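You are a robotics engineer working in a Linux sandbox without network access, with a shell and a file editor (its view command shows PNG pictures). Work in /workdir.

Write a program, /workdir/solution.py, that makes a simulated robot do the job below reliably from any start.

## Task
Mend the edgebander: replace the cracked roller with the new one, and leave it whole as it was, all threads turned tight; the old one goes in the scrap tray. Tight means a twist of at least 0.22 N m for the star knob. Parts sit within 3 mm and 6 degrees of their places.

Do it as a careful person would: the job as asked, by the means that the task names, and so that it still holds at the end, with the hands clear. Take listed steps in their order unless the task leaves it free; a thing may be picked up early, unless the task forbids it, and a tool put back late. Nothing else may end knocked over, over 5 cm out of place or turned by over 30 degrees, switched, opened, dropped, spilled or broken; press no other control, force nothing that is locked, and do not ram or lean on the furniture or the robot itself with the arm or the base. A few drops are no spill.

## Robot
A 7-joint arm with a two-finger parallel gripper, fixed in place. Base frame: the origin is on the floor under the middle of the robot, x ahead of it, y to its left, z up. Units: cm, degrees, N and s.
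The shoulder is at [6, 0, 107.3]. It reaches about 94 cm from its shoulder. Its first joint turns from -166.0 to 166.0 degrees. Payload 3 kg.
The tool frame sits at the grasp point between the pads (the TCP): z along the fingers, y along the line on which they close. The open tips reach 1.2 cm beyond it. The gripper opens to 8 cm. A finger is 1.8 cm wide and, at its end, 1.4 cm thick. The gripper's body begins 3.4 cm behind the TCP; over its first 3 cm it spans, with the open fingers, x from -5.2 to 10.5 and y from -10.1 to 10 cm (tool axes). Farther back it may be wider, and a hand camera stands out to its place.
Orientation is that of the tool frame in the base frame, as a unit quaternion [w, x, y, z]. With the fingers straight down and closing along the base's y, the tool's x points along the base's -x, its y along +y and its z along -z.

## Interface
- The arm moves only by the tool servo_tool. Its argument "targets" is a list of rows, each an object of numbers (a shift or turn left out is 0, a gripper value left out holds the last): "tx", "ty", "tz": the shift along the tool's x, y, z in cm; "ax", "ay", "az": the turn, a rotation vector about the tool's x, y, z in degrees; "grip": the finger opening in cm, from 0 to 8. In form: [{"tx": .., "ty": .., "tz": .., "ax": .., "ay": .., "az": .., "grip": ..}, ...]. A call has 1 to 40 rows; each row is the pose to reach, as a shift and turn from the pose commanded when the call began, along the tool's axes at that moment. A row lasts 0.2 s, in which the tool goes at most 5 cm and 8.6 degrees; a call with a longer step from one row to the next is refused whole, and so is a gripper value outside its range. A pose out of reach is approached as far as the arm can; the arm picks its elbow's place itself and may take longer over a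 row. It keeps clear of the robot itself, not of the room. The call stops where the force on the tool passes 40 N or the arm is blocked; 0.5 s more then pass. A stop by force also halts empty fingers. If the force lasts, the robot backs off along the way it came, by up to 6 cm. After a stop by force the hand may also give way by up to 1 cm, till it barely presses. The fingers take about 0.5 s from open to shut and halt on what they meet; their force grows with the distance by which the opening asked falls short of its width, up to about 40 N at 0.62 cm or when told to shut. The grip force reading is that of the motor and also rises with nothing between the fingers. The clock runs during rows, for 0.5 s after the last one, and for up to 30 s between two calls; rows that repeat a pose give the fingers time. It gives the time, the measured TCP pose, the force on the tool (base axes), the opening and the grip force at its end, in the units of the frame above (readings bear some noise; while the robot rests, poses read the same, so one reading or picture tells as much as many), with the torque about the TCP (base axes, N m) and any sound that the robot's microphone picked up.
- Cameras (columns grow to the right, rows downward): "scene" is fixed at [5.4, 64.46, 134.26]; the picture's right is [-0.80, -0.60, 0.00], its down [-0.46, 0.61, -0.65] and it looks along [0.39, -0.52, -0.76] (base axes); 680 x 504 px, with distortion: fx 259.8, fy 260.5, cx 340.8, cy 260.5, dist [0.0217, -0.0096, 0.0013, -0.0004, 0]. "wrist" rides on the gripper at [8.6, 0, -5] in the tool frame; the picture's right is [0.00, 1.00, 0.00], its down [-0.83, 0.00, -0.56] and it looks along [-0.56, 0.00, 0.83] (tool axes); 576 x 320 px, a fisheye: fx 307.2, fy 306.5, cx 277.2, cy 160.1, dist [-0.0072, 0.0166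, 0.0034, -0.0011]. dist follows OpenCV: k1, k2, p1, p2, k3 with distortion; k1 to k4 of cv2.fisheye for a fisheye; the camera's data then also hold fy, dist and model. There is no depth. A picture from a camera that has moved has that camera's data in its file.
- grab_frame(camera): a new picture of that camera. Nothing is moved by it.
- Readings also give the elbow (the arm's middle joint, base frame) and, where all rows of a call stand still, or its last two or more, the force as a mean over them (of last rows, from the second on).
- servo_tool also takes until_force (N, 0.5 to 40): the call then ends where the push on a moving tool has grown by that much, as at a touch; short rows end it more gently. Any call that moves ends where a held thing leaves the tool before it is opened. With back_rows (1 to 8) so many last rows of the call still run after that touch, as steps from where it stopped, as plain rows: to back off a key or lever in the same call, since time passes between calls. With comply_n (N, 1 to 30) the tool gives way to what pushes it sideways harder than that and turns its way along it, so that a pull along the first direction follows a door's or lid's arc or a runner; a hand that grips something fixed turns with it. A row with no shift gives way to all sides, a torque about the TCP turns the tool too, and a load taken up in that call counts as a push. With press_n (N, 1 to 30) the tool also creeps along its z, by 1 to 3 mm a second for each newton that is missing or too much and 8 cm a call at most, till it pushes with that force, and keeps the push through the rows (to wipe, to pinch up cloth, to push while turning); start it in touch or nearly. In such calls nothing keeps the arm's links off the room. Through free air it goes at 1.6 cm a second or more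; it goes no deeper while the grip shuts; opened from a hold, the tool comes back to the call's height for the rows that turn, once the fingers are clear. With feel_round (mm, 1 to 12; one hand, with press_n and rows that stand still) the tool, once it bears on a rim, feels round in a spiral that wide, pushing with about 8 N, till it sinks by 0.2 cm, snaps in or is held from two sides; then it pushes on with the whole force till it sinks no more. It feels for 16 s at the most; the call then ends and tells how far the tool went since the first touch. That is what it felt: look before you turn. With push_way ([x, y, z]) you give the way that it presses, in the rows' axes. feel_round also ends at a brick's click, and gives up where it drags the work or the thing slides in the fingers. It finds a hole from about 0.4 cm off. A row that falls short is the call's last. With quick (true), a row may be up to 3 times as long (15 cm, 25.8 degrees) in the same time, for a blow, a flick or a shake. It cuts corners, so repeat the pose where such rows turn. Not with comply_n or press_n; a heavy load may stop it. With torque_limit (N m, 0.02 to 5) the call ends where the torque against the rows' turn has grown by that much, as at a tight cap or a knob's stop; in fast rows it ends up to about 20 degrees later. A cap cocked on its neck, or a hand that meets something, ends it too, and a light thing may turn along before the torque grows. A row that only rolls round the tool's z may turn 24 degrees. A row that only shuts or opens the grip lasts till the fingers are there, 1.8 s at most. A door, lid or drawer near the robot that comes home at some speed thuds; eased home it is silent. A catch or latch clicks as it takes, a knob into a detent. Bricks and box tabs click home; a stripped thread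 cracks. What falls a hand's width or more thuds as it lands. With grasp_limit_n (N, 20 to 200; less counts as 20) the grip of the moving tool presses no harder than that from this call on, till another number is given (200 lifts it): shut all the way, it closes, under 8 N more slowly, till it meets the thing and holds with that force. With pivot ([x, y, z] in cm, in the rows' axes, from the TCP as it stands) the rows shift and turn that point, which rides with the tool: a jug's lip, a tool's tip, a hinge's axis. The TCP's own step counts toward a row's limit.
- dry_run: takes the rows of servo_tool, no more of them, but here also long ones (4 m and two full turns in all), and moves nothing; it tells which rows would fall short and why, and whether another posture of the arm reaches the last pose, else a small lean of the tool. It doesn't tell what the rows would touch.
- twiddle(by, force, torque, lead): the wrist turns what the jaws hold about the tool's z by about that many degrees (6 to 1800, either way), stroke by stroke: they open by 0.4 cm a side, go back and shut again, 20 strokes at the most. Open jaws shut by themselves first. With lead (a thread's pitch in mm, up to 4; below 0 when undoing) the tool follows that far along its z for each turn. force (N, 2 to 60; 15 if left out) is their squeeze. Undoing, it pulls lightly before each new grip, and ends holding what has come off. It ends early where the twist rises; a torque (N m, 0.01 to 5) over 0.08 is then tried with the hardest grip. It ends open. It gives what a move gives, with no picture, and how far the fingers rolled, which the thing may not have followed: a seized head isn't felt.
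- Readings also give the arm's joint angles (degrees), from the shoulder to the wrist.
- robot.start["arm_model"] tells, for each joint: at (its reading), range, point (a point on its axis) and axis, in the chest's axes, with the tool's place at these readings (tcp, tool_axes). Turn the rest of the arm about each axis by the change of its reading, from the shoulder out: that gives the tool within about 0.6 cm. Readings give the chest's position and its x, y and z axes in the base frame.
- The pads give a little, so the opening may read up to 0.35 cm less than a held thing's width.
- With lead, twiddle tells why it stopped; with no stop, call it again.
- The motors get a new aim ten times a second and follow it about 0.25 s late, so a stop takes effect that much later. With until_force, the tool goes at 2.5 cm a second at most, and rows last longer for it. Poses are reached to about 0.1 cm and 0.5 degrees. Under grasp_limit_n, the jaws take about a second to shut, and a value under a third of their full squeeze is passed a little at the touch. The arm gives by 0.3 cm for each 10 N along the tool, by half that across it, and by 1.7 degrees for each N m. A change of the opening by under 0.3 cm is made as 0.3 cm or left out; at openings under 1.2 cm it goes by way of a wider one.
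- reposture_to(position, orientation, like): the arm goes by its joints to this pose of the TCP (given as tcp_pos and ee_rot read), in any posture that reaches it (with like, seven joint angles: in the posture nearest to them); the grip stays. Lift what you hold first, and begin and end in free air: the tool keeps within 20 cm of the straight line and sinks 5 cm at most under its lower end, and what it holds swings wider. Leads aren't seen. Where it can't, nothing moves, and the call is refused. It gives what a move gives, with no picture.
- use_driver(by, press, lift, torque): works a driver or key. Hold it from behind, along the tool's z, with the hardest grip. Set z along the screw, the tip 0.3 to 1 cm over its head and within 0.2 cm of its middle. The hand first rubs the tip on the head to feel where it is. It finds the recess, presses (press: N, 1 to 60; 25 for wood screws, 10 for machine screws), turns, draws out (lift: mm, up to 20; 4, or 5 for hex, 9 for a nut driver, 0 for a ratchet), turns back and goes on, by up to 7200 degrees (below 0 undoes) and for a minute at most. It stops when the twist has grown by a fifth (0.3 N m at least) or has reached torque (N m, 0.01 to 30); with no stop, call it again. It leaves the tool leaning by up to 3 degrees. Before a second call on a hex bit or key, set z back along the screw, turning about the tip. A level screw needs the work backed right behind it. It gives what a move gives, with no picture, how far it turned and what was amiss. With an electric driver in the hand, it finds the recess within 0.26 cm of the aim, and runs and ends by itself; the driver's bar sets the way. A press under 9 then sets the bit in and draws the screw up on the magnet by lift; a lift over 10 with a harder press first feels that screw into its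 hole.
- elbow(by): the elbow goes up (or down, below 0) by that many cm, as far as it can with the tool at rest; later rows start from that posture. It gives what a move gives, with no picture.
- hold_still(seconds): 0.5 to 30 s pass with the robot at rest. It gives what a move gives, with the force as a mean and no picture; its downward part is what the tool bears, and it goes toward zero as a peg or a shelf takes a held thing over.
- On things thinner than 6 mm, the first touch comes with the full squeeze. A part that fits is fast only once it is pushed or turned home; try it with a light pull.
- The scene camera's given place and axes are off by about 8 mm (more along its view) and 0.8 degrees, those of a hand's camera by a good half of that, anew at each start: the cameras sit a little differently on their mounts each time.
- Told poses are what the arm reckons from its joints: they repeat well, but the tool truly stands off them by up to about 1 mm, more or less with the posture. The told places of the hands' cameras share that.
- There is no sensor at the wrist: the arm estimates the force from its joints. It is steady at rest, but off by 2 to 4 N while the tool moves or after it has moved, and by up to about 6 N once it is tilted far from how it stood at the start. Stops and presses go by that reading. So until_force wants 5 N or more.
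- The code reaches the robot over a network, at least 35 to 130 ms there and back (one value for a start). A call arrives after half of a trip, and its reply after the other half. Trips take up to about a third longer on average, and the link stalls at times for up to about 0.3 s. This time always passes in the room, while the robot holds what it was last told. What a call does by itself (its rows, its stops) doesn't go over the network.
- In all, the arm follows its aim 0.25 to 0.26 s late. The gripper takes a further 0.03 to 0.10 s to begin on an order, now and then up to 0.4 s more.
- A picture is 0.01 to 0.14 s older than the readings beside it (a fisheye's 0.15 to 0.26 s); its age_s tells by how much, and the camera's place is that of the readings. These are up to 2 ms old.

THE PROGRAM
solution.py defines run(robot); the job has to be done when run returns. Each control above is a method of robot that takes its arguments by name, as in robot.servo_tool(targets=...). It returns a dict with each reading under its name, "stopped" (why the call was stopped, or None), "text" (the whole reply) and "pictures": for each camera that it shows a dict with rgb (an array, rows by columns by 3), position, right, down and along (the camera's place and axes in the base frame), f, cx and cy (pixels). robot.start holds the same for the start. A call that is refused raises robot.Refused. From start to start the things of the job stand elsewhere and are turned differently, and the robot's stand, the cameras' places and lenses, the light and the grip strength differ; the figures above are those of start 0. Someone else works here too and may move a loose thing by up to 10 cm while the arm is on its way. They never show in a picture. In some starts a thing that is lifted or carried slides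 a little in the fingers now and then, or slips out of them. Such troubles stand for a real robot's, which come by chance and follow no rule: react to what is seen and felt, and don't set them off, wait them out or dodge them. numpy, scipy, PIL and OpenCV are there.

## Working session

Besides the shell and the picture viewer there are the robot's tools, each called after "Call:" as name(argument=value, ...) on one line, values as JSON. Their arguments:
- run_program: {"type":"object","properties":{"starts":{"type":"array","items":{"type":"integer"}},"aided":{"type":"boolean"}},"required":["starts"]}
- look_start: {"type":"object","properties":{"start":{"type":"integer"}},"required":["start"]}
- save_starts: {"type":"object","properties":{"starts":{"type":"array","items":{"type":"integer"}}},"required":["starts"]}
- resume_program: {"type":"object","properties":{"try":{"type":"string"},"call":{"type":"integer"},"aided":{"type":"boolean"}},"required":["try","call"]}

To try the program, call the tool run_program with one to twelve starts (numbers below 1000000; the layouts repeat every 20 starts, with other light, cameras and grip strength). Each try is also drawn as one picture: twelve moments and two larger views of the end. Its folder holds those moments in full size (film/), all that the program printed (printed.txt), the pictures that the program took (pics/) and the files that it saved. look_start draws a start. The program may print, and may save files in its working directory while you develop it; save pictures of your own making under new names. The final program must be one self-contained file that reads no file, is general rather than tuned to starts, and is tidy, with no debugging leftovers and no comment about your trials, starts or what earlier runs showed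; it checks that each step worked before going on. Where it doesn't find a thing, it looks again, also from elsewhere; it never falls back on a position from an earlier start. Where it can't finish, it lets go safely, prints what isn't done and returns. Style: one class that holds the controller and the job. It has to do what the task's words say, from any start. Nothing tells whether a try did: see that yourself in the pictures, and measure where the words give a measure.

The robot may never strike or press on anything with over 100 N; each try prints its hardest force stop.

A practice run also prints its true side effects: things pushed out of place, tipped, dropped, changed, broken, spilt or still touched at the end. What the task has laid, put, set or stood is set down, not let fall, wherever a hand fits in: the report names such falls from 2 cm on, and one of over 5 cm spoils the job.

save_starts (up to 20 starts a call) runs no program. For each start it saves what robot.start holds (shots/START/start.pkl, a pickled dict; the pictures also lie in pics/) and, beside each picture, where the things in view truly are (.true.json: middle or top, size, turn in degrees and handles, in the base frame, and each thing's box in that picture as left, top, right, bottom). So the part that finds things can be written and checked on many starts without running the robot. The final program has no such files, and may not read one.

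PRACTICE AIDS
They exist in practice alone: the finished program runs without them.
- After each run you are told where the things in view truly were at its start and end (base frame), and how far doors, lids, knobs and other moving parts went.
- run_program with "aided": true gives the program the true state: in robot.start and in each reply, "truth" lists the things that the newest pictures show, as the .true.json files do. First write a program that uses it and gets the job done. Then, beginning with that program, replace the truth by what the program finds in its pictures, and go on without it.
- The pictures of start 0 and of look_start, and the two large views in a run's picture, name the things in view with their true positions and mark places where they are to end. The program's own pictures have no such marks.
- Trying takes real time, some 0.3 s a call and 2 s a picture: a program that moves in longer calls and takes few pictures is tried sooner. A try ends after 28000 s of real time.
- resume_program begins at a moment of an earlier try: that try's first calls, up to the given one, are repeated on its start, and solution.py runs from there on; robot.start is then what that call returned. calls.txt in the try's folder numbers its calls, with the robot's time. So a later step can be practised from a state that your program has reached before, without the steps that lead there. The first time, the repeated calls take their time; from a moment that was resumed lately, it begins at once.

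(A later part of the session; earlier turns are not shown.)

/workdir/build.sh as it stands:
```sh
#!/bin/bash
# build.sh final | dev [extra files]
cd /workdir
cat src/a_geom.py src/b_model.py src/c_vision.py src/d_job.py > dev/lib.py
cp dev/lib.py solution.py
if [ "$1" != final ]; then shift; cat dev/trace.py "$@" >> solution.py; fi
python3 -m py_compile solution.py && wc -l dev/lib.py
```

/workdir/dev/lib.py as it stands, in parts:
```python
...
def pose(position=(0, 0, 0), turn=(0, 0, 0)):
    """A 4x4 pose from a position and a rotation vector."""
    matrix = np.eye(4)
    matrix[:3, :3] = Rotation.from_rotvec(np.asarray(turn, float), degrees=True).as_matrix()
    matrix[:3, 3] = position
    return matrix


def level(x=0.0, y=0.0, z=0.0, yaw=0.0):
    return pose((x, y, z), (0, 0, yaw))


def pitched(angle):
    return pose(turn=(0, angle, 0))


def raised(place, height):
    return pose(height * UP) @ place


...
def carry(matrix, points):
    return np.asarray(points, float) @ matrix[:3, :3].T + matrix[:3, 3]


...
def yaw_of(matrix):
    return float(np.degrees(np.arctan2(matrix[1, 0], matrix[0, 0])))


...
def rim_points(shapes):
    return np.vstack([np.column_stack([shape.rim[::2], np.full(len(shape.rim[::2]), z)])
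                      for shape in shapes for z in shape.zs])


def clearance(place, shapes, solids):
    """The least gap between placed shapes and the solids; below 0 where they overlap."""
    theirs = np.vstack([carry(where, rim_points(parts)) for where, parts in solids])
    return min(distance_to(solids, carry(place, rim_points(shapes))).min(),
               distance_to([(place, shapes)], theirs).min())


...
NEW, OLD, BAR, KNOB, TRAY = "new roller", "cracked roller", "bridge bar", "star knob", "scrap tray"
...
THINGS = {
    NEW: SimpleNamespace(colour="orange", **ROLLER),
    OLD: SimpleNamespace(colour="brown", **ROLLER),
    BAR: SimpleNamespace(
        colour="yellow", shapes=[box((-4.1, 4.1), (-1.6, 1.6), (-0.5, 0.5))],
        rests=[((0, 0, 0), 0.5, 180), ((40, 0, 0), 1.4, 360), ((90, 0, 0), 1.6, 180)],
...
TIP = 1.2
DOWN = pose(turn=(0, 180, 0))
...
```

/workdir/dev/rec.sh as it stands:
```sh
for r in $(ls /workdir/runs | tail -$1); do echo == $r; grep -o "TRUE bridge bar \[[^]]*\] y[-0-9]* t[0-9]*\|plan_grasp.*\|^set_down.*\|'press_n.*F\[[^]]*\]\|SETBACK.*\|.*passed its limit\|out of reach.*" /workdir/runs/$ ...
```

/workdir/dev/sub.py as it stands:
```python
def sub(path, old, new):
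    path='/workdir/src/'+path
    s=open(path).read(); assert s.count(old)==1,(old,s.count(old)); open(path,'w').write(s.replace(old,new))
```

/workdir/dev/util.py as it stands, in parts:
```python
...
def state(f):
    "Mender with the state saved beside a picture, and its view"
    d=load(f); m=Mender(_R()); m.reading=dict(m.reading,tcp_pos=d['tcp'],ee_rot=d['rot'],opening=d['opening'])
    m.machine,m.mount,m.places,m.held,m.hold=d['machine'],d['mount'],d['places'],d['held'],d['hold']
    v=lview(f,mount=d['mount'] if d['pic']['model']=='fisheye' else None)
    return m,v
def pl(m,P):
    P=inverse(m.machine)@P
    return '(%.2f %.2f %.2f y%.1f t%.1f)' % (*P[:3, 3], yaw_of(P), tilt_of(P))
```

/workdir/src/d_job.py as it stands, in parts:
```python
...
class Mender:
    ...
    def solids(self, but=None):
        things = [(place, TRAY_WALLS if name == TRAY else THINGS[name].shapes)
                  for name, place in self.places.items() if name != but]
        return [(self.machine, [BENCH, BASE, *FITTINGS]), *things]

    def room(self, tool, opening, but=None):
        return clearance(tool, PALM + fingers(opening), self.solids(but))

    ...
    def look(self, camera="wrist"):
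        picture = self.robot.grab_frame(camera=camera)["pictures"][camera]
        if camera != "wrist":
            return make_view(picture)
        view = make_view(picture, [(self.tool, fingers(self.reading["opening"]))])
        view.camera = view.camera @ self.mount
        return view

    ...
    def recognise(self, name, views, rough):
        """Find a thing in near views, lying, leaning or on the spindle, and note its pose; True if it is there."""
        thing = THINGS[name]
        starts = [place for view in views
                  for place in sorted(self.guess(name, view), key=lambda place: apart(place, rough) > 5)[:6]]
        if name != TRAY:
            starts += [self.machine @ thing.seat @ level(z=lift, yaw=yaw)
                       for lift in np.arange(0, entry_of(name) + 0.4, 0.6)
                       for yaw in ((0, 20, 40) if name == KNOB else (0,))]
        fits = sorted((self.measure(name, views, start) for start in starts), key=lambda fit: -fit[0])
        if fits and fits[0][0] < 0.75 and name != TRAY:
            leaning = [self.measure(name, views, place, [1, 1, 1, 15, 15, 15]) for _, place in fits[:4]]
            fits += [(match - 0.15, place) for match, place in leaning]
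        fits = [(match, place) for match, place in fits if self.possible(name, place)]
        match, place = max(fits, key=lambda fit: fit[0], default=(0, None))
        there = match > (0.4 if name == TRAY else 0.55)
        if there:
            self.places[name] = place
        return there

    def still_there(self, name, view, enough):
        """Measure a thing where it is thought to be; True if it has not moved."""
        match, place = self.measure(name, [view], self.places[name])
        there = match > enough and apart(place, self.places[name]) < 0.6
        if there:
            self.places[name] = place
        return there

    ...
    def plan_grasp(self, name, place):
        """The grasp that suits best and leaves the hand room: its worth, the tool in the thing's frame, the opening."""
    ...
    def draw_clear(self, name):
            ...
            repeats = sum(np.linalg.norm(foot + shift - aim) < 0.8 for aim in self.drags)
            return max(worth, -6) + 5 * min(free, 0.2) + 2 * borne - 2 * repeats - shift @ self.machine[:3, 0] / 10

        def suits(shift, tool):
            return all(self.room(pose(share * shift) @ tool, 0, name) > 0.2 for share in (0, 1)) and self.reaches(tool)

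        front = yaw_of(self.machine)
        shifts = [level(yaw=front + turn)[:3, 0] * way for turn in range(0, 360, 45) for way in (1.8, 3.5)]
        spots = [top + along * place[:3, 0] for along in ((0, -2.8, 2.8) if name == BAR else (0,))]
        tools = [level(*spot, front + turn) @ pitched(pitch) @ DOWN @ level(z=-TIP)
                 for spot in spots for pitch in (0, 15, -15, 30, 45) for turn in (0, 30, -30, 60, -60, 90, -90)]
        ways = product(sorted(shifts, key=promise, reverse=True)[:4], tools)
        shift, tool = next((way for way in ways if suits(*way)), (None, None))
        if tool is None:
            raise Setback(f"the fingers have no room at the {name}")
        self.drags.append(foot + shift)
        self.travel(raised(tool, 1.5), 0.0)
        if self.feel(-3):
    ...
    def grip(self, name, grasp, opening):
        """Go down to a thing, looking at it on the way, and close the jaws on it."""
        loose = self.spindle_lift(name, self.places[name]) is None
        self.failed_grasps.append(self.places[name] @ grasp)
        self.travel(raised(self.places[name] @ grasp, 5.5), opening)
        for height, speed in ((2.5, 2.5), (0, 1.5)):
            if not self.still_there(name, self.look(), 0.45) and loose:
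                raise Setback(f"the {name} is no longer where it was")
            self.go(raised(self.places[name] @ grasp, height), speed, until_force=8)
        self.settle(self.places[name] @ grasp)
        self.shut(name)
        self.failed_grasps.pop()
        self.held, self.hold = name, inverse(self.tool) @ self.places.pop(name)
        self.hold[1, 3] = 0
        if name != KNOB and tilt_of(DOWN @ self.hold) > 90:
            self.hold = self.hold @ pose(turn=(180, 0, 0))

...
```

View /workdir/dev/t10.png

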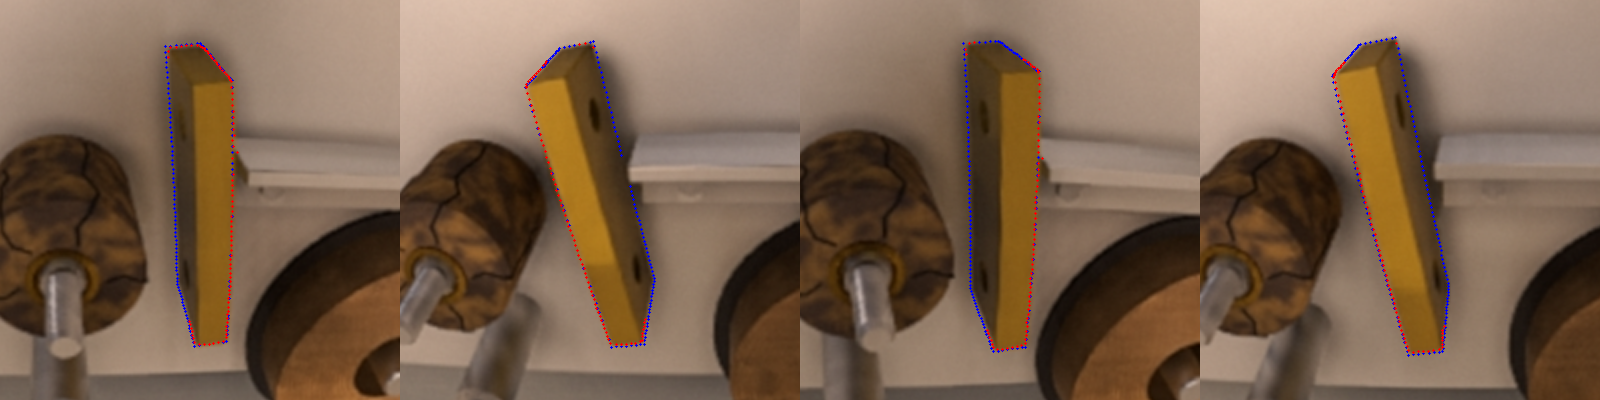

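```bash
cd /workdir/dev && python3 - <<'E'
from sub import sub
sub('/workdir/src/d_job.py','there = match > (0.4 if name == TRAY else 0.55)','there = match > (0.4 if name in (TRAY, BAR) else 0.55)')
sub('/workdir/src/d_job.py','self.still_there(name, self.look(), 0.45) and loose','self.still_there(name, self.look(), 0.4) and loose')
E
cd /workdir && ./build.sh dev dev/resume_hard.py; grep -n "drag\|press_n" -B12 -A14 runs/050_start186/log.txt | cut -c1-200 | head -60; ls runs/050_start186/*.pkl | tail -3
```

```text
1186 dev/lib.py
75-      #45 pic 13 wrist
76-   measure cracked roller 0.89 (0.50 40.06 0.04 y44.9 t0.2)
77-pick [bridge bar]
78-find [bridge bar]
79-      #46 servo t919  (1.74 3.71 10.96 y0.1 t0.0) o7.99 F[0.8, 0.4, -1.9] Tz-0.03 q7 15  
80-      #47 pic 14 wrist
81-   measure bridge bar 0.96 (1.91 3.79 1.49 y4.0 t45.8)
82-   plan_grasp none
83-draw_clear [bridge bar]
84-      #50 servo t928  (1.80 3.70 10.93 y0.1 t0.0) o0.00 F[0.2, -0.6, -2.4] Tz-0.04 q7 15  
85-      #51 servo t931 {'until_force': 10} (1.89 3.80 5.81 y0.1 t0.0) o0.00 F[0.9, 0.8, -0.9] Tz0.22 q7 18  
86-      #52 servo t936 {'until_force': 6.0} (1.98 3.78 3.19 y0.2 t0.1) o0.00 F[1.4, 0.2, 0.8] Tz-0.02 q7 19 STOP stopped in row 21: the force on the tool changed by as much as was asked; the commande
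87:      #53 servo t938 {'press_n': 8, 'push_way': [-0.0007698806684960861, 0.0018457139143434004, 0.999998000309952]} (3.25 3.84 2.36 y-2.6 t2.5) o0.00 F[0.8, -1.3, 0.2] Tz0.09 q7 24 STOP stopped in 
88-      #54 servo t940  (3.28 3.76 5.15 y-2.0 t1.4) o0.00 F[0.7, -0.3, -1.9] Tz0.07 q7 21  
89-SETBACK in pick : the bridge bar lay too close to something
90-let_go []
91-      #55 servo t943 {'until_force': 15} (3.28 3.78 10.97 y-2.0 t1.4) o0.00 F[0.0, -0.8, -0.7] Tz0.21 q7 18  
92-take_off [bridge bar]
93-find [bridge bar]
94-      #56 servo t944  (3.29 3.79 10.97 y-2.0 t1.4) o7.99 F[0.2, -0.8, -0.9] Tz0.21 q7 18  
95-      #57 servo t945  (1.88 3.78 11.06 y0.1 t0.2) o7.99 F[0.3, -0.2, -1.1] Tz0.09 q7 15  
96-      #58 pic 15 wrist TRUE bridge bar [2.25 3.13 0.47] y10 t0
97-   measure bridge bar 0.28 (2.20 3.19 1.50 y5.6 t45.8)
98-inspect [bridge bar (1.91 3.79 1.49 y4.0 t45.8)]
99-      #59 servo t946  (1.94 -0.26 11.07 y0.1 t0.1) o7.99 F[0.3, -0.6, -0.7] Tz0.07 q7 10  
100-      #60 pic 16 wrist
101-      #61 servo t948  (1.85 7.83 11.05 y-0.1 t0.3) o7.99 F[0.8, -0.7, -1.7] Tz0.15 q7 19  
runs/050_start186/p042.pkl
runs/050_start186/p043.pkl
runs/050_start186/p044.pklTraceback (most recent call last):
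  File "<stdin>", line 2, in <module>
  File "/workdir/dev/sub.py", line 3, in sub
    s=open(path).read(); assert s.count(old)==1,(old,s.count(old)); open(path,'w').write(s.replace(old,new))
      ~~~~^^^^^^
FileNotFoundError: [Errno 2] No such file or directory: '/workdir/src//workdir/src/d_job.py'
```

```bash
cd /workdir/dev && python3 - <<'E'
from sub import sub
sub('d_job.py','there = match > (0.4 if name == TRAY else 0.55)','there = match > (0.4 if name in (TRAY, BAR) else 0.55)')
sub('d_job.py','self.still_there(name, self.look(), 0.45) and loose','self.still_there(name, self.look(), 0.4) and loose')
E
cd /workdir && ./build.sh dev dev/resume_hard.py; cd dev; cat > t11.py <<'E'
from util import *
m,v=state('/workdir/runs/050_start186/p044.pkl')
print({k:pl(m,p) for k,p in m.places.items()})
name=BAR
place=m.places[BAR]; shapes=THINGS[name].shapes; solids=m.solids(name)
print('grasp',m.plan_grasp(BAR,place)[0])
heights = carry(place, rim_points(shapes))[:, 2]
foot, top = (np.append(place[:2, 3], z) for z in (heights.min(), heights.max()))
front=yaw_of(m.machine)
spots = [top + along * place[:3, 0] for along in (0, -2.8, 2.8)]
tools = [((i,pitch,turn),level(*spot, front + turn) @ pitched(pitch) @ DOWN @ level(z=-TIP))
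         for i,spot in enumerate(spots) for pitch in (0, 15, -15, 30, 45) for turn in (0, 30, -30, 60, -60, 90, -90)]
r=sorted(((m.room(t,0,name),k) for k,t in tools),reverse=True)[:8]
print([(round(a,2),k) for a,k in r])
for turn in range(0,360,45):
  for way in (1.8,3.5):
    shift=level(yaw=front+turn)[:3,0]*way
    free = min(clearance(raised(pose(share * shift) @ place, 0.4), shapes, solids) for share in (0.5, 1))
    ok=[k for k,t in tools if all(m.room(pose(s*shift)@t,0,name)>.2 for s in (0,1))]
    print(turn,way,round(free,2),round(m.plan_grasp(name,pose(shift)@place)[0],2),ok[:4])
E
python3 t11.py; grep -c . ../runs/050_start186/log.txt; sed -n 101,135p ../runs/050_start186/log.txt | cut -c1-160
```

```text
1186 dev/lib.py
{'new roller': '(-0.69 26.12 -0.28 y-45.1 t0.0)', 'scrap tray': '(0.50 40.05 -1.12 y90.2 t0.0)', 'cracked roller': '(0.49 40.08 0.12 y44.9 t0.2)', 'bridge bar': '(2.29 3.20 0.39 y9.6 t0.0)'}
grasp -inf
[(np.float64(0.11), (2, 15, 90)), (np.float64(-0.01), (2, 15, 60)), (np.float64(-0.25), (2, 15, 30)), (np.float64(-0.27), (2, 30, 0)), (np.float64(-0.35), (2, 45, 0)), (np.float64(-0.4), (0, 15, 60)), (np.float64(-0.49), (1, 30, 60)), (np.float64(-0.53), (0, -15, -90))]
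0 1.8 0.31 -inf []
0 3.5 0.31 -1.9 []
45 1.8 -0.31 -inf []
45 3.5 -0.31 -inf []
90 1.8 -0.31 -inf []
90 3.5 -0.79 -inf []
135 1.8 -0.31 -inf []
135 3.5 -0.31 -1.56 []
180 1.8 0.21 -2.11 []
180 3.5 -0.08 -1.67 []
225 1.8 -0.47 -inf []
225 3.5 -0.43 -1.82 []
270 1.8 -0.67 -inf []
270 3.5 -0.62 -inf []
315 1.8 -0.36 -2.53 []
315 3.5 -0.34 -2.31 []
273
      #61 servo t948  (1.85 7.83 11.05 y-0.1 t0.3) o7.99 F[0.8, -0.7, -1.7] Tz0.15 q7 19  
      #62 pic 17 wrist
   measure bridge bar 0.94 (2.24 3.18 0.48 y9.5 t0.0)
   measure bridge bar 0.38 (2.12 3.12 1.41 y-170.5 t40.0)
   measure bridge bar 0.94 (2.24 3.18 0.48 y9.5 t0.0)
   measure bridge bar 0.35 (2.13 3.13 1.41 y-170.4 t40.0)
   recognise bridge bar (2.24 3.18 0.48 y9.5 t0.0)
   plan_grasp none
scrap_old_roller []
find [scrap tray]
      #63 servo t954  (0.39 40.00 10.97 y0.1 t0.1) o7.99 F[1.3, -0.4, -0.6] Tz-0.04 q7 48  
      #64 pic 18 wrist
   measure scrap tray 0.67 (0.46 40.02 -1.17 y90.0 t0.0)
find [cracked roller]
      #65 pic 19 wrist
   measure cracked roller 0.87 (0.55 40.07 0.06 y44.9 t0.2)
pick [bridge bar]
find [bridge bar]
      #66 servo t958  (2.28 3.19 11.13 y0.1 t0.1) o7.99 F[-0.1, 0.0, -0.6] Tz-0.01 q7 14  
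      #67 pic 20 wrist
   measure bridge bar 0.95 (2.26 3.17 0.45 y9.6 t0.0)
   plan_grasp none
draw_clear [bridge bar]
SETBACK in draw_clear : the fingers have no room at the bridge bar
let_go []
      #71 servo t966 {'until_force': 15} (2.27 3.25 13.11 y0.1 t0.1) o7.99 F[0.4, -1.6, -2.2] Tz0.01 q7 13  
take_off [bridge bar]
find [bridge bar]
      #72 servo t967  (2.26 3.14 10.99 y0.1 t0.1) o7.99 F[-0.5, -0.5, -1.0] Tz-0.01 q7 14  
      #73 pic 21 wrist
   measure bridge bar 0.95 (2.29 3.21 0.43 y9.7 t0.0)
   plan_grasp none
scrap_old_roller []
find [scrap tray]
      #74 servo t973  (0.52 40.00 10.90 y-0.1 t0.3) o7.99 F[0.8, -0.6, -0.6] Tz0.07 q7 49  
```

```bash
cd /workdir/dev; sed -i 's/^spots = .*/spots = [top + place[:3, :2] @ s for s in product((0, -2, 2, -3.5, 3.5), (0, -1.1, 1.1))]/' t11.py; time python3 t11.py
```

```text
{'new roller': '(-0.69 26.12 -0.28 y-45.1 t0.0)', 'scrap tray': '(0.50 40.05 -1.12 y90.2 t0.0)', 'cracked roller': '(0.49 40.08 0.12 y44.9 t0.2)', 'bridge bar': '(2.29 3.20 0.39 y9.6 t0.0)'}
grasp -inf
[(np.float64(0.42), (14, 15, 90)), (np.float64(0.4), (14, 15, 30)), (np.float64(0.36), (8, 15, 90)), (np.float64(0.29), (14, 15, 60)), (np.float64(0.27), (13, 45, 0)), (np.float64(0.15), (8, 15, 60)), (np.float64(0.14), (12, 15, 90)), (np.float64(0.14), (13, 30, 0))]
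0 1.8 0.31 -inf [(8, 15, 90), (13, 45, 0), (14, 15, 30), (14, 15, 60)]
0 3.5 0.31 -1.9 [(8, 15, 90), (13, 45, 0), (14, 15, 30), (14, 15, 60)]
45 1.8 -0.31 -inf [(8, 15, 90), (13, 45, 0)]
45 3.5 -0.31 -inf [(13, 45, 0)]
90 1.8 -0.31 -inf [(13, 45, 0)]
90 3.5 -0.79 -inf []
135 1.8 -0.31 -inf []
135 3.5 -0.31 -1.56 []
180 1.8 0.21 -2.11 [(14, 15, 90)]
180 3.5 -0.08 -1.67 []
225 1.8 -0.47 -inf []
225 3.5 -0.43 -1.82 []
270 1.8 -0.67 -inf []
270 3.5 -0.62 -inf []
315 1.8 -0.36 -2.53 [(13, 45, 0), (14, 15, 60)]
315 3.5 -0.34 -2.31 [(13, 45, 0)]
real	2m0.030s
user	1m53.745s
sys	0m0.229s
```

```bash
cd /workdir/dev && python3 - <<'E'
from sub import sub
sub('d_job.py','''        spots = [top + along * place[:3, 0] for along in ((0, -2.8, 2.8) if name == BAR else (0,))]
''','''        ends = [(-2.8, 0), (2.8, 0), *product((-3.5, 3.5), (-1.1, 1.1))] if name == BAR else []
        spots = [top + place[:3, :2] @ offset for offset in [(0, 0), *ends]]
''')
E
cd /workdir && ./build.sh dev dev/resume_hard.py
```

```text
1187 dev/lib.py
```

Call:
resume_program(try="048_start186", call=407, aided=true)

```text
start 186: the program ran to its end; ended at 1088 s after 143 calls; force stops 1, the hardest at 49 N; side effects: eb knob on the floor; picture: runs/052_start186/film.png
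truly, at the start (base frame, cm): roller middle [23.1, 58.7, 76.1], turned -168.0 degrees; bridge bar middle [43.9, 42.5, 81.6], turned -45.0 degrees; star knob middle [42.1, 40.7, 83.2], turned -45.0 degrees; cracked roller middle [42.1, 40.7, 78.9], turned -45.0 degrees; scrap top [14.1, 69.3, 74.4], turned -45.0 degrees; screw foot middle [51.8, 21.0, 75.6], turned -45.0 degrees; screw foot middle [57.8, 27.0, 75.6], turned -45.0 degrees; screw foot middle [63.9, 33.0, 75.6], turned -45.0 degrees; leg socket middle [57.8, 15.1, 75.7], turned -51.0 degrees; leg socket middle [63.8, 21.1, 75.7], turned -47.0 degrees; screw foot middle [69.9, 39.0, 75.6], turned -45.0 degrees; leg socket middle [69.8, 27.1, 75.7], turned -43.0 degrees
truly, at the end (base frame, cm): roller middle [23.1, 58.7, 76.1], turned -168.0 degrees; bridge bar middle [34.8, 39.2, 76.9], turned -65.0 degrees; star knob middle [-9.1, 25.7, 1.5], turned -142.0 degrees; cracked roller middle [14.1, 69.4, 76.5], turned 2.0 degrees; scrap top [14.1, 69.3, 74.4], turned -45.0 degrees; screw foot middle [51.8, 21.0, 75.6], turned -45.0 degrees; screw foot middle [57.8, 27.0, 75.6], turned -45.0 degrees; screw foot middle [63.9, 33.0, 75.6], turned -45.0 degrees; leg socket middle [57.8, 15.1, 75.7], turned -51.0 degrees; leg socket middle [63.8, 21.1, 75.7], turned -47.0 degrees; screw foot middle [69.9, 39.0, 75.6], turned -45.0 degrees; edgebander leaflet middle [36.9, 77.4, 87.3], turned -48.0 degrees; scrap tray middle [14.1, 69.3, 75.4], turned -45.0 degrees; leg socket middle [69.8, 27.1, 75.7], turned -43.0 degrees; leg socket middle [75.8, 33.1, 75.7], turned -39.0 degrees
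Setback in the step 'x': the bridge bar lay too close to something.
Setback in the step 'x': the bridge bar lay too close to something.
Setback in the step 'x': the hand did not get through (stopped in row 9: the force on the tool changed by as much as was asked; the commanded pose now lies on the row's line, as far along as the tool got).
Setback in the step 'let go': the hand did not get through (stopped in row 6: the force on the tool changed by as much as was asked; the commanded pose now lies on the row's line, as far along as the tool got).
RECOVERED bridge bar 4
```

Call:
resume_program(try="048_start180", call=338, aided=true)

```text
start 180: the program ran to its end; ended at 835 s after 67 calls; force stops 0; side effects: eb knob on the floor; picture: runs/053_start180/film.png
truly, at the start (base frame, cm): roller middle [14.8, 56.3, 76.1], turned -36.0 degrees; bridge bar middle [40.4, 46.0, 81.6], turned -45.0 degrees; star knob middle [38.6, 44.3, 83.2], turned -45.0 degrees; cracked roller middle [38.6, 44.3, 78.9], turned -45.0 degrees; scrap top [21.0, 65.1, 74.4], turned 125.0 degrees; screw foot middle [48.3, 24.5, 75.6], turned -45.0 degrees; screw foot middle [54.3, 30.5, 75.6], turned -45.0 degrees; leg socket middle [54.2, 18.6, 75.7], turned -51.0 degrees
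truly, at the end (base frame, cm): roller middle [14.8, 56.3, 76.1], turned -36.0 degrees; bridge bar middle [36.1, 37.3, 76.9], turned -24.0 degrees; star knob middle [-26.2, 60.1, 1.1], turned -26.0 degrees; cracked roller middle [38.6, 44.3, 78.9], turned -45.0 degrees; scrap top [21.0, 65.1, 74.4], turned 125.0 degrees; screw foot middle [48.3, 24.5, 75.6], turned -45.0 degrees; screw foot middle [54.3, 30.5, 75.6], turned -45.0 degrees; screw foot middle [60.3, 36.6, 75.6], turned -45.0 degrees; scrap tray middle [21.0, 65.1, 75.4], turned 125.0 degrees; leg socket middle [54.2, 18.6, 75.7], turned -51.0 degrees; leg socket middle [60.2, 24.6, 75.7], turned -47.0 degrees; screw foot middle [66.3, 42.6, 75.6], turned -45.0 degrees; leg socket middle [66.3, 30.6, 75.7], turned -43.0 degrees; edgebander leaflet middle [48.4, 73.8, 87.3], turned -27.0 degrees; leg socket middle [72.3, 36.6, 75.7], turned -39.0 degrees
Setback in the step 'x': the fingers missed the bridge bar.
RECOVERED bridge bar 2
```

```bash
cd /workdir && bash dev/rec.sh 2 30
```

```text
== 052_start186
TRUE bridge bar [1.83 3.7  1.47] y4 t44
plan_grasp [(0.01 -0.01 3.93 y-45.0 t0.0) 6.20]
set_down [(0.45 40.04 0.03 y45.4 t0.2)]
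      #52 servo t948 {drag (3.14 3.81 2.24 y-1.9 t1.7) o0.99 F[-2.2, -2.9, 1.1] Tz-0.24 q7 22 STOP stopped in row 9: the force on 
SETBACK in pick : the bridge bar lay too close to something
TRUE bridge bar [2.25 3.55 0.47] y13 t0
drag (8.57 4.61 2.38 y89.9 t15.0) o0.00 F[-0.2, -4.3, 8.0]
SETBACK in pick : the bridge bar lay too close to something
TRUE bridge bar [5.71 3.62 0.47] y12 t0
plan_grasp [(9.68 4.53 1.52 y12.2 t15.0) 4.20]
plan_grasp [(9.71 4.47 1.52 y12.1 t15.0) 4.20]
set_down [(-6.20 15.00 0.50 y20.3 t0.0)]
SETBACK in set_down : the hand did not get through (stopped in row 9: the force on the tool changed by as much as was asked; the c
set_down [(-6.20 15.00 0.50 y20.3 t0.0)]
SETBACK in set_down : the hand did not get through (stopped in row 6: the force on the tool changed by as much as was asked; the c
TRUE bridge bar [-7.34 15.03  0.47] y26 t0
plan_grasp [(-7.34 15.06 1.38 y26.4 t0.0) 5.20]
plan_grasp [(-7.31 15.07 1.36 y26.4 t0.0) 5.20]
set_down [(-6.20 4.00 0.50 y-20.0 t0.1)]
TRUE bridge bar [-6.31  4.07  0.47] y-20 t0
== 053_start180
TRUE bridge bar [-0.63  3.95  1.63] y9 t51
plan_grasp [(-4.63 3.28 1.64 y8.9 t30.0) 5.20]
plan_grasp [(-4.63 3.30 1.61 y8.8 t30.0) 5.20]
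SETBACK in pick : the fingers missed the bridge bar
TRUE bridge bar [-0.56  3.88  1.63] y-171 t90
plan_grasp [(-3.76 3.46 3.48 y7.7 t15.0) 2.00]
plan_grasp [(-4.52 3.35 3.47 y7.5 t15.0) 3.00]
set_down [(-6.20 -4.00 1.66 y20.0 t64.9)]
TRUE bridge bar [-6.68 -3.15  0.53] y21 t0
```

```bash
cd /workdir && ./build.sh final && awk 'length>120' solution.py; md5sum solution.py; cp solution.py dev/final_v5.py; mkdir -p dev/src_v5 && cp src/*.py dev/src_v5/; cat dev/results.py
```

```text
1187 dev/lib.py
8bb4815258f8d251a277d186ea23eb53  solution.py
import sys,glob,re
tot={}
for f in sorted(glob.glob('/workdir/runs/%s_start*/log.txt'%sys.argv[1])):
    cur=None
    for l in open(f):
        if l.startswith('INJECT slip of'):
            name=l[15:l.index(' (')]; cur=dict(name=name,at=l[l.index('('):].strip(),land=None,sb=[],hard=0,pic=None)
        if cur is None: continue
        key={'new roller':'roller'}.get(cur['name'],cur['name'])
        m=re.search(r'pic (\d+) .*TRUE %s (\[.*?\] y\S+ t\S+)'%key,l)
        if m and cur['land'] is None: cur['land']=re.sub(r' +',' ',m.group(2)); cur['pic']=m.group(1)
        if 'SETBACK' in l and 'slipped' not in l: cur['sb'].append({'too close':'drag','nowhere':'unseen','get through':'blocked','no room':'noroom','missed':'missed','no longer':'moved','stuck':'stuck','not stand':'nostand','reach':'reach','':l.split(':',1)[1].strip()[:30]}[next(k for k in('too close','nowhere','get through','no room','missed','no longer','stuck','not stand','reach','') if k in l)])
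        if 'passed its limit' in l: cur['hard']+=1
        if l.startswith('RESULT'):
            n=int(l.split(' in ')[0].split()[-1]); t=tot.setdefault(cur['name'],[0,0]); t[0]+=n>0; t[1]+=1
            if n!=1 or cur['hard'] or len(sys.argv)>2: print(f.split('/')[-2][9:],cur['name'].split()[-1 if 'roller' not in cur['name'] else 0],re.sub(r' y.*','',cur['at']),'-> p%s'%cur['pic'],cur['land'],'OK%d'%n if n else 'FAIL',' '.join(cur['sb']),'HARD%d'%cur['hard'] if cur['hard'] else '')
            cur=None
print(tot)
```

Call:
run_program(starts=[248,249,250,251,252,253,254,255,256,257,258,259])

```text
start 248: the program ran to its end; ended at 694 s after 225 calls; force stops 0; side effects: none; picture: runs/054_start248/film.png
truly, at the start (base frame, cm): roller middle [60.2, 17.1, 76.1], turned 44.0 degrees; bridge bar middle [66.1, -11.0, 81.6], turned -90.0 degrees; star knob middle [63.6, -11.0, 83.2], turned -90.0 degrees; cracked roller middle [63.6, -11.0, 78.9], turned -90.0 degrees; scrap top [64.0, 29.0, 74.4], turned -90.0 degrees; scrap tray middle [64.0, 29.0, 75.4], turned -90.0 degrees
truly, at the end (base frame, cm): roller middle [63.6, -11.0, 78.9], turned 44.0 degrees; bridge bar middle [66.1, -11.0, 81.6], turned -90.0 degrees; star knob middle [63.6, -11.0, 83.2], turned 29.0 degrees; cracked roller middle [64.0, 29.0, 76.5], turned -90.0 degrees; scrap top [64.0, 29.0, 74.4], turned -90.0 degrees; scrap tray middle [64.0, 29.0, 75.4], turned -90.0 degrees; edgebander leaflet middle [97.8, 19.1, 87.3], turned -84.0 degrees
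The edgebander is mended.

start 249: the program ran to its end; ended at 671 s after 226 calls; force stops 0; side effects: none; picture: runs/054_start249/film.png
truly, at the start (base frame, cm): roller middle [39.6, 58.5, 76.1], turned -85.0 degrees; bridge bar middle [54.5, 39.0, 81.6], turned -45.0 degrees; star knob middle [52.7, 37.2, 83.2], turned -45.0 degrees; cracked roller middle [52.7, 37.2, 78.9], turned -45.0 degrees; scrap top [24.7, 65.8, 74.4], turned -45.0 degrees; screw foot middle [62.4, 17.5, 75.6], turned -45.0 degrees; leg socket middle [68.4, 11.6, 75.7], turned -51.0 degrees; screw foot middle [68.4, 23.5, 75.6], turned -45.0 degrees; leg socket middle [74.4, 17.6, 75.7], turned -47.0 degrees
truly, at the end (base frame, cm): roller middle [52.7, 37.2, 78.9], turned -85.0 degrees; bridge bar middle [54.5, 39.0, 81.6], turned -45.0 degrees; cracked roller middle [24.8, 65.8, 76.5], turned -45.0 degrees; scrap top [24.7, 65.8, 74.4], turned -45.0 degrees; scrap tray middle [24.7, 65.8, 75.4], turned -45.0 degrees; edgebander leaflet middle [54.5, 73.6, 87.3], turned -38.0 degrees
The edgebander is mended.

start 250: the program ran to its end; ended at 681 s after 223 calls; force stops 0; side effects: none; picture: runs/054_start250/film.png
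truly, at the start (base frame, cm): roller middle [39.7, 67.9, 76.1], turned -3.0 degrees; bridge bar middle [47.4, 46.0, 81.6], turned -45.0 degrees; star knob middle [45.7, 44.3, 83.2], turned -45.0 degrees; cracked roller middle [45.7, 44.3, 78.9], turned -45.0 degrees; scrap top [17.7, 72.8, 74.4], turned -45.0 degrees
truly, at the end (base frame, cm): roller middle [45.7, 44.2, 78.9], turned -2.0 degrees; bridge bar middle [47.5, 46.0, 81.6], turned -45.0 degrees; star knob middle [45.7, 44.3, 83.2], turned 76.0 degrees; cracked roller middle [17.8, 72.9, 76.5], turned -45.0 degrees; scrap top [17.7, 72.9, 74.4], turned -45.0 degrees; scrap tray middle [17.7, 72.9, 75.4], turned -45.0 degrees; edgebander leaflet middle [58.5, 77.2, 87.3], turned -32.0 degrees
The edgebander is mended.

start 251: the program ran to its end; ended at 734 s after 228 calls; force stops 0; side effects: none; picture: runs/054_start251/film.png
truly, at the start (base frame, cm): roller middle [-0.5, 56.4, 76.1], turned 128.0 degrees; bridge bar middle [33.3, 39.0, 81.6], turned -45.0 degrees; star knob middle [31.5, 37.2, 83.2], turned -45.0 degrees; cracked roller middle [31.5, 37.2, 78.9], turned -45.0 degrees; scrap top [3.5, 65.8, 74.4], turned -45.0 degrees; screw foot middle [47.2, 23.5, 75.6], turned -45.0 degrees; screw foot middle [53.2, 29.5, 75.6], turned -45.0 degrees; screw foot middle [41.2, 17.5, 75.6], turned -45.0 degrees; leg socket middle [53.2, 17.6, 75.7], turned -47.0 degrees; screw foot middle [59.2, 35.5, 75.6], turned -45.0 degrees; leg socket middle [59.2, 23.6, 75.7], turned -43.0 degrees; leg socket middle [47.2, 11.5, 75.7], turned -51.0 degrees; leg socket middle [65.2, 29.6, 75.7], turned -39.0 degrees
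truly, at the end (base frame, cm): roller middle [31.5, 37.2, 78.9], turned 128.0 degrees; bridge bar middle [33.3, 39.0, 81.6], turned -44.0 degrees; star knob middle [31.5, 37.2, 83.2], turned 134.0 degrees; cracked roller middle [3.5, 65.7, 76.5], turned -45.0 degrees; scrap top [3.5, 65.8, 74.4], turned -45.0 degrees; scrap tray middle [3.5, 65.8, 75.4], turned -45.0 degrees; edgebander leaflet middle [41.2, 70.5, 87.3], turned -62.0 degrees
The edgebander is mended.

start 252: the program ran to its end; ended at 688 s after 226 calls; force stops 0; side effects: none; picture: runs/054_start252/film.png
truly, at the start (base frame, cm): roller middle [20.5, 55.4, 76.1], turned 50.0 degrees; bridge bar middle [51.0, 42.5, 81.6], turned -45.0 degrees; star knob middle [49.2, 40.7, 83.2], turned -45.0 degrees; cracked roller middle [49.2, 40.7, 78.9], turned -45.0 degrees; scrap top [31.6, 65.4, 74.4], turned 154.0 degrees
truly, at the end (base frame, cm): roller middle [49.2, 40.7, 78.9], turned 51.0 degrees; bridge bar middle [51.0, 42.4, 81.6], turned -45.0 degrees; star knob middle [49.2, 40.7, 83.2], turned 129.0 degrees; cracked roller middle [31.7, 65.6, 76.5], turned -45.0 degrees; scrap top [31.6, 65.4, 74.4], turned 154.0 degrees; scrap tray middle [31.6, 65.4, 75.4], turned 154.0 degrees; edgebander leaflet middle [48.1, 81.8, 87.3], turned -58.0 degrees
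The edgebander is mended.

start 253: the program ran to its end; ended at 672 s after 225 calls; force stops 0; side effects: none; picture: runs/054_start253/film.png
truly, at the start (base frame, cm): roller middle [19.9, 46.4, 76.1], turned 120.0 degrees; bridge bar middle [47.4, 39.0, 81.6], turned -45.0 degrees; star knob middle [45.7, 37.2, 83.2], turned -45.0 degrees; cracked roller middle [45.7, 37.2, 78.9], turned -45.0 degrees; scrap top [17.7, 65.8, 74.4], turned -45.0 degrees; screw foot middle [55.4, 17.5, 75.6], turned -45.0 degrees; screw foot middle [61.4, 23.5, 75.6], turned -45.0 degrees; screw foot middle [67.4, 29.5, 75.6], turned -45.0 degrees; leg socket middle [61.3, 11.5, 75.7], turned -51.0 degrees; leg socket middle [67.3, 17.5, 75.7], turned -47.0 degrees
truly, at the end (base frame, cm): roller middle [45.6, 37.2, 78.9], turned 120.0 degrees; bridge bar middle [47.4, 38.9, 81.6], turned -45.0 degrees; star knob middle [45.7, 37.2, 83.2], turned 135.0 degrees; cracked roller middle [17.6, 65.8, 76.5], turned -45.0 degrees; scrap top [17.7, 65.8, 74.4], turned -45.0 degrees; scrap tray middle [17.7, 65.8, 75.4], turned -45.0 degrees; edgebander leaflet middle [55.2, 67.8, 87.3], turned -39.0 degrees
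The edgebander is mended.

start 254: the program ran to its end; ended at 712 s after 254 calls; force stops 0; side effects: none; picture: runs/054_start254/film.png
truly, at the start (base frame, cm): roller middle [29.7, 42.9, 76.1], turned -10.0 degrees; bridge bar middle [47.4, 24.8, 81.6], turned -45.0 degrees; star knob middle [45.7, 23.1, 83.2], turned -45.0 degrees; cracked roller middle [45.7, 23.1, 78.9], turned -45.0 degrees; scrap top [17.7, 51.6, 74.4], turned -45.0 degrees; scrap tray middle [17.7, 51.6, 75.4], turned -45.0 degrees; edgebander leaflet middle [42.1, 59.2, 87.3], turned -53.0 degrees
truly, at the end (base frame, cm): roller middle [45.7, 23.1, 78.9], turned -10.0 degrees; bridge bar middle [47.4, 24.8, 81.6], turned -45.0 degrees; star knob middle [45.7, 23.1, 83.2], turned 130.0 degrees; cracked roller middle [17.7, 51.7, 76.5], turned -45.0 degrees; scrap top [17.7, 51.6, 74.4], turned -45.0 degrees; scrap tray middle [17.7, 51.6, 75.4], turned -45.0 degrees; edgebander leaflet middle [42.1, 59.2, 87.3], turned -53.0 degrees
Setback in the step 'take off the bridge bar': the bridge bar slipped out of the fingers.
The edgebander is mended.

start 255: the program ran to its end; ended at 706 s after 250 calls; force stops 0; side effects: none; picture: runs/054_start255/film.png
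truly, at the start (base frame, cm): roller middle [13.6, 53.7, 76.1], turned 152.0 degrees; bridge bar middle [43.9, 42.5, 81.6], turned -45.0 degrees; star knob middle [42.1, 40.7, 83.2], turned -45.0 degrees; cracked roller middle [42.1, 40.7, 78.9], turned -45.0 degrees; scrap top [25.4, 60.7, 74.4], turned 10.0 degrees; scrap tray middle [25.4, 60.7, 75.4], turned 10.0 degrees
truly, at the end (base frame, cm): roller middle [42.2, 40.7, 78.9], turned 152.0 degrees; bridge bar middle [43.9, 42.5, 81.6], turned -45.0 degrees; star knob middle [42.1, 40.7, 83.2], turned 133.0 degrees; cracked roller middle [25.5, 60.7, 76.5], turned -46.0 degrees; scrap top [25.4, 60.8, 74.4], turned 10.0 degrees; scrap tray middle [25.4, 60.8, 75.4], turned 10.0 degrees; edgebander leaflet middle [50.3, 72.0, 87.3], turned -29.0 degrees
Setback in the step 'take off the bridge bar': the bridge bar slipped out of the fingers.
The edgebander is mended.

start 256: the program ran to its end; ended at 698 s after 249 calls; force stops 0; side effects: none; picture: runs/054_start256/film.png
truly, at the start (base frame, cm): roller middle [27.8, 32.5, 76.1], turned -41.0 degrees; bridge bar middle [43.9, 35.4, 81.6], turned -45.0 degrees; star knob middle [42.1, 33.7, 83.2], turned -45.0 degrees; cracked roller middle [42.1, 33.7, 78.9], turned -45.0 degrees; scrap top [16.5, 58.9, 74.4], turned 145.0 degrees; screw foot middle [57.8, 19.9, 75.6], turned -45.0 degrees; screw foot middle [51.8, 13.9, 75.6], turned -45.0 degrees; screw foot middle [63.9, 26.0, 75.6], turned -45.0 degrees; edgebander leaflet middle [48.3, 64.7, 87.3], turned -57.0 degrees; screw foot middle [69.9, 32.0, 75.6], turned -45.0 degrees; leg socket middle [63.8, 14.0, 75.7], turned -47.0 degrees; leg socket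 middle [57.8, 8.0, 75.7], turned -51.0 degrees; leg socket middle [69.8, 20.0, 75.7], turned -43.0 degrees; leg socket middle [75.8, 26.0, 75.7], turned -39.0 degrees
truly, at the end (base frame, cm): roller middle [42.1, 33.7, 78.9], turned -31.0 degrees; bridge bar middle [43.9, 35.4, 81.6], turned -45.0 degrees; star knob middle [42.1, 33.7, 83.2], turned 135.0 degrees; cracked roller middle [16.5, 58.9, 76.5], turned -45.0 degrees; scrap top [16.5, 58.9, 74.4], turned 145.0 degrees; scrap tray middle [16.5, 58.9, 75.4], turned 145.0 degrees; edgebander leaflet middle [48.3, 64.7, 87.3], turned -57.0 degrees
Setback in the step 'take off the bridge bar': the bridge bar slipped out of the fingers.
The edgebander is mended.

start 257: the program ran to its end; ended at 709 s after 238 calls; force stops 1, the hardest at 40 N; side effects: none; picture: runs/054_start257/film.png
truly, at the start (base frame, cm): roller middle [16.9, 44.4, 76.1], turned -51.0 degrees; bridge bar middle [43.9, 35.4, 81.6], turned -45.0 degrees; star knob middle [42.1, 33.7, 83.2], turned -45.0 degrees; cracked roller middle [42.1, 33.7, 78.9], turned -45.0 degrees; scrap top [14.1, 62.2, 74.4], turned -45.0 degrees; scrap tray middle [14.1, 62.2, 75.4], turned -45.0 degrees
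truly, at the end (base frame, cm): roller middle [42.1, 33.6, 78.9], turned -62.0 degrees; bridge bar middle [43.9, 35.4, 81.6], turned -45.0 degrees; star knob middle [42.1, 33.7, 83.2], turned 129.0 degrees; cracked roller middle [14.2, 62.2, 76.5], turned -45.0 degrees; scrap top [14.1, 62.2, 74.4], turned -45.0 degrees; scrap tray middle [14.1, 62.2, 75.4], turned -45.0 degrees; edgebander leaflet middle [49.8, 71.5, 87.3], turned -36.0 degrees
Setback in the step 'fit the new roller': the new roller is no longer where it was.
The edgebander is mended.

start 258: the program ran to its end; ended at 684 s after 232 calls; force stops 0; side effects: none; picture: runs/054_start258/film.png
truly, at the start (base frame, cm): roller middle [39.1, 34.6, 76.1], turned -54.0 degrees; bridge bar middle [54.5, 39.0, 81.6], turned -45.0 degrees; star knob middle [52.8, 37.2, 83.2], turned -45.0 degrees; cracked roller middle [52.8, 37.2, 78.9], turned -45.0 degrees; scrap top [24.7, 65.8, 74.4], turned -45.0 degrees; leg socket middle [68.4, 11.5, 75.7], turned -51.0 degrees; screw foot middle [62.4, 17.5, 75.6], turned -45.0 degrees; leg socket middle [74.4, 17.5, 75.7], turned -47.0 degrees; screw foot middle [68.4, 23.5, 75.6], turned -45.0 degrees
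truly, at the end (base frame, cm): roller middle [52.7, 37.2, 78.9], turned -39.0 degrees; bridge bar middle [54.5, 38.9, 81.6], turned -45.0 degrees; star knob middle [52.7, 37.2, 83.2], turned 132.0 degrees; cracked roller middle [24.6, 65.9, 76.5], turned -45.0 degrees; scrap top [24.7, 65.8, 74.4], turned -45.0 degrees; scrap tray middle [24.7, 65.8, 75.4], turned -45.0 degrees; edgebander leaflet middle [60.0, 68.8, 87.3], turned -54.0 degrees
The edgebander is mended.

start 259: the program ran to its end; ended at 834 s after 338 calls; force stops 1, the hardest at 40 N; side effects: none; picture: runs/054_start259/film.png
truly, at the start (base frame, cm): roller middle [16.3, 44.8, 76.1], turned -88.0 degrees; bridge bar middle [40.4, 39.0, 81.6], turned -45.0 degrees; star knob middle [38.6, 37.2, 83.2], turned -45.0 degrees; cracked roller middle [38.6, 37.2, 78.9], turned -45.0 degrees; scrap top [20.9, 58.3, 74.4], turned -172.0 degrees; screw foot middle [48.3, 17.5, 75.6], turned -45.0 degrees; screw foot middle [54.3, 23.5, 75.6], turned -45.0 degrees; screw foot middle [60.3, 29.5, 75.6], turned -45.0 degrees; leg socket middle [54.2, 11.5, 75.7], turned -51.0 degrees; leg socket middle [60.2, 17.5, 75.7], turned -47.0 degrees; screw foot middle [66.3, 35.5, 75.6], turned -45.0 degrees; leg socket middle [66.3, 23.5, 75.7], turned -43.0 degrees; scrap tray middle [20.9, 58.3, 75.4], turned -172.0 degrees; edgebander leaflet middle [44.8, 69.3, 87.3], turned -37.0 degrees
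truly, at the end (base frame, cm): roller middle [38.6, 37.2, 78.9], turned -90.0 degrees; bridge bar middle [40.3, 38.9, 81.6], turned -45.0 degrees; star knob middle [38.6, 37.2, 83.2], turned 72.0 degrees; cracked roller middle [20.8, 58.3, 76.5], turned -45.0 degrees; scrap top [20.9, 58.3, 74.4], turned -172.0 degrees; scrap tray middle [20.9, 58.3, 75.4], turned -172.0 degrees; edgebander leaflet middle [44.8, 69.3, 87.3], turned -37.0 degrees
Setback in the step 'fit the new roller': the hand did not get through (stopped in row 3: the force on the tool passed its limit at 40 N (the readings are from after the stop); the commanded pose is now the measured one).
Setback in the step 'let go': the new roller found nothing to stand on.
Setback in the step 'fit the bridge bar': the bridge bar slipped out of the fingers.
The edgebander is mended.
```

View /workdir/runs/054_start249/film.png

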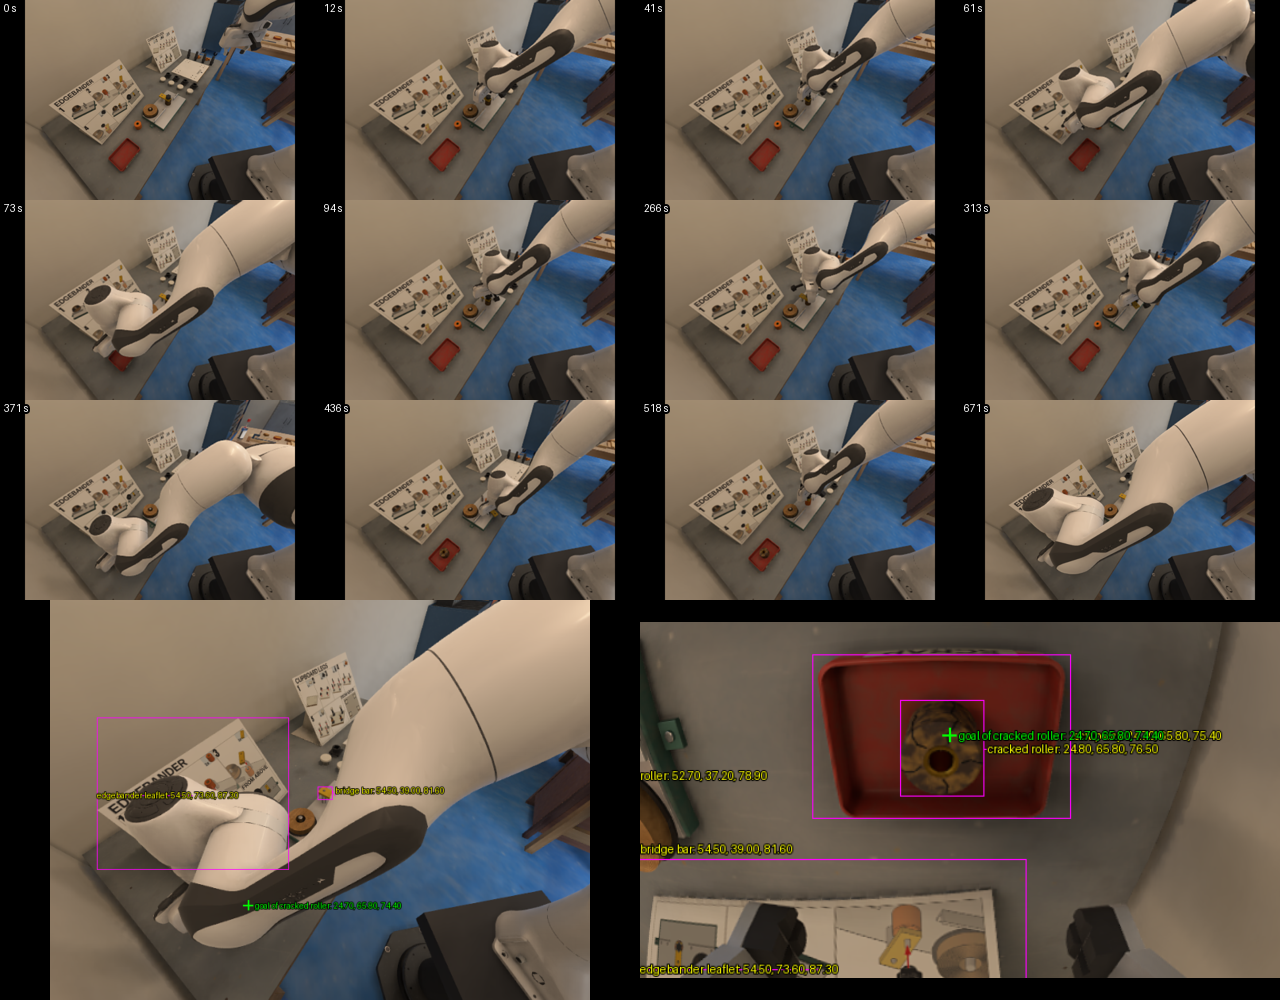

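```bash
cd /workdir/runs; head -5 054_start259/calls.txt | cut -c1-250; for s in 257 259; do echo == $s; grep -n "40 N\|limit" 054_start$s/calls.txt | cut -c1-250; done; ls 054_start259
```

```text
1 0.1 s grab_frame
2 3.1 s servo_tool
3 4.5 s servo_tool
4 4.6 s grab_frame
5 6.6 s servo_tool
== 257
== 259
calls.txt
film
film.png
pics
printed.txt
solution.py
```

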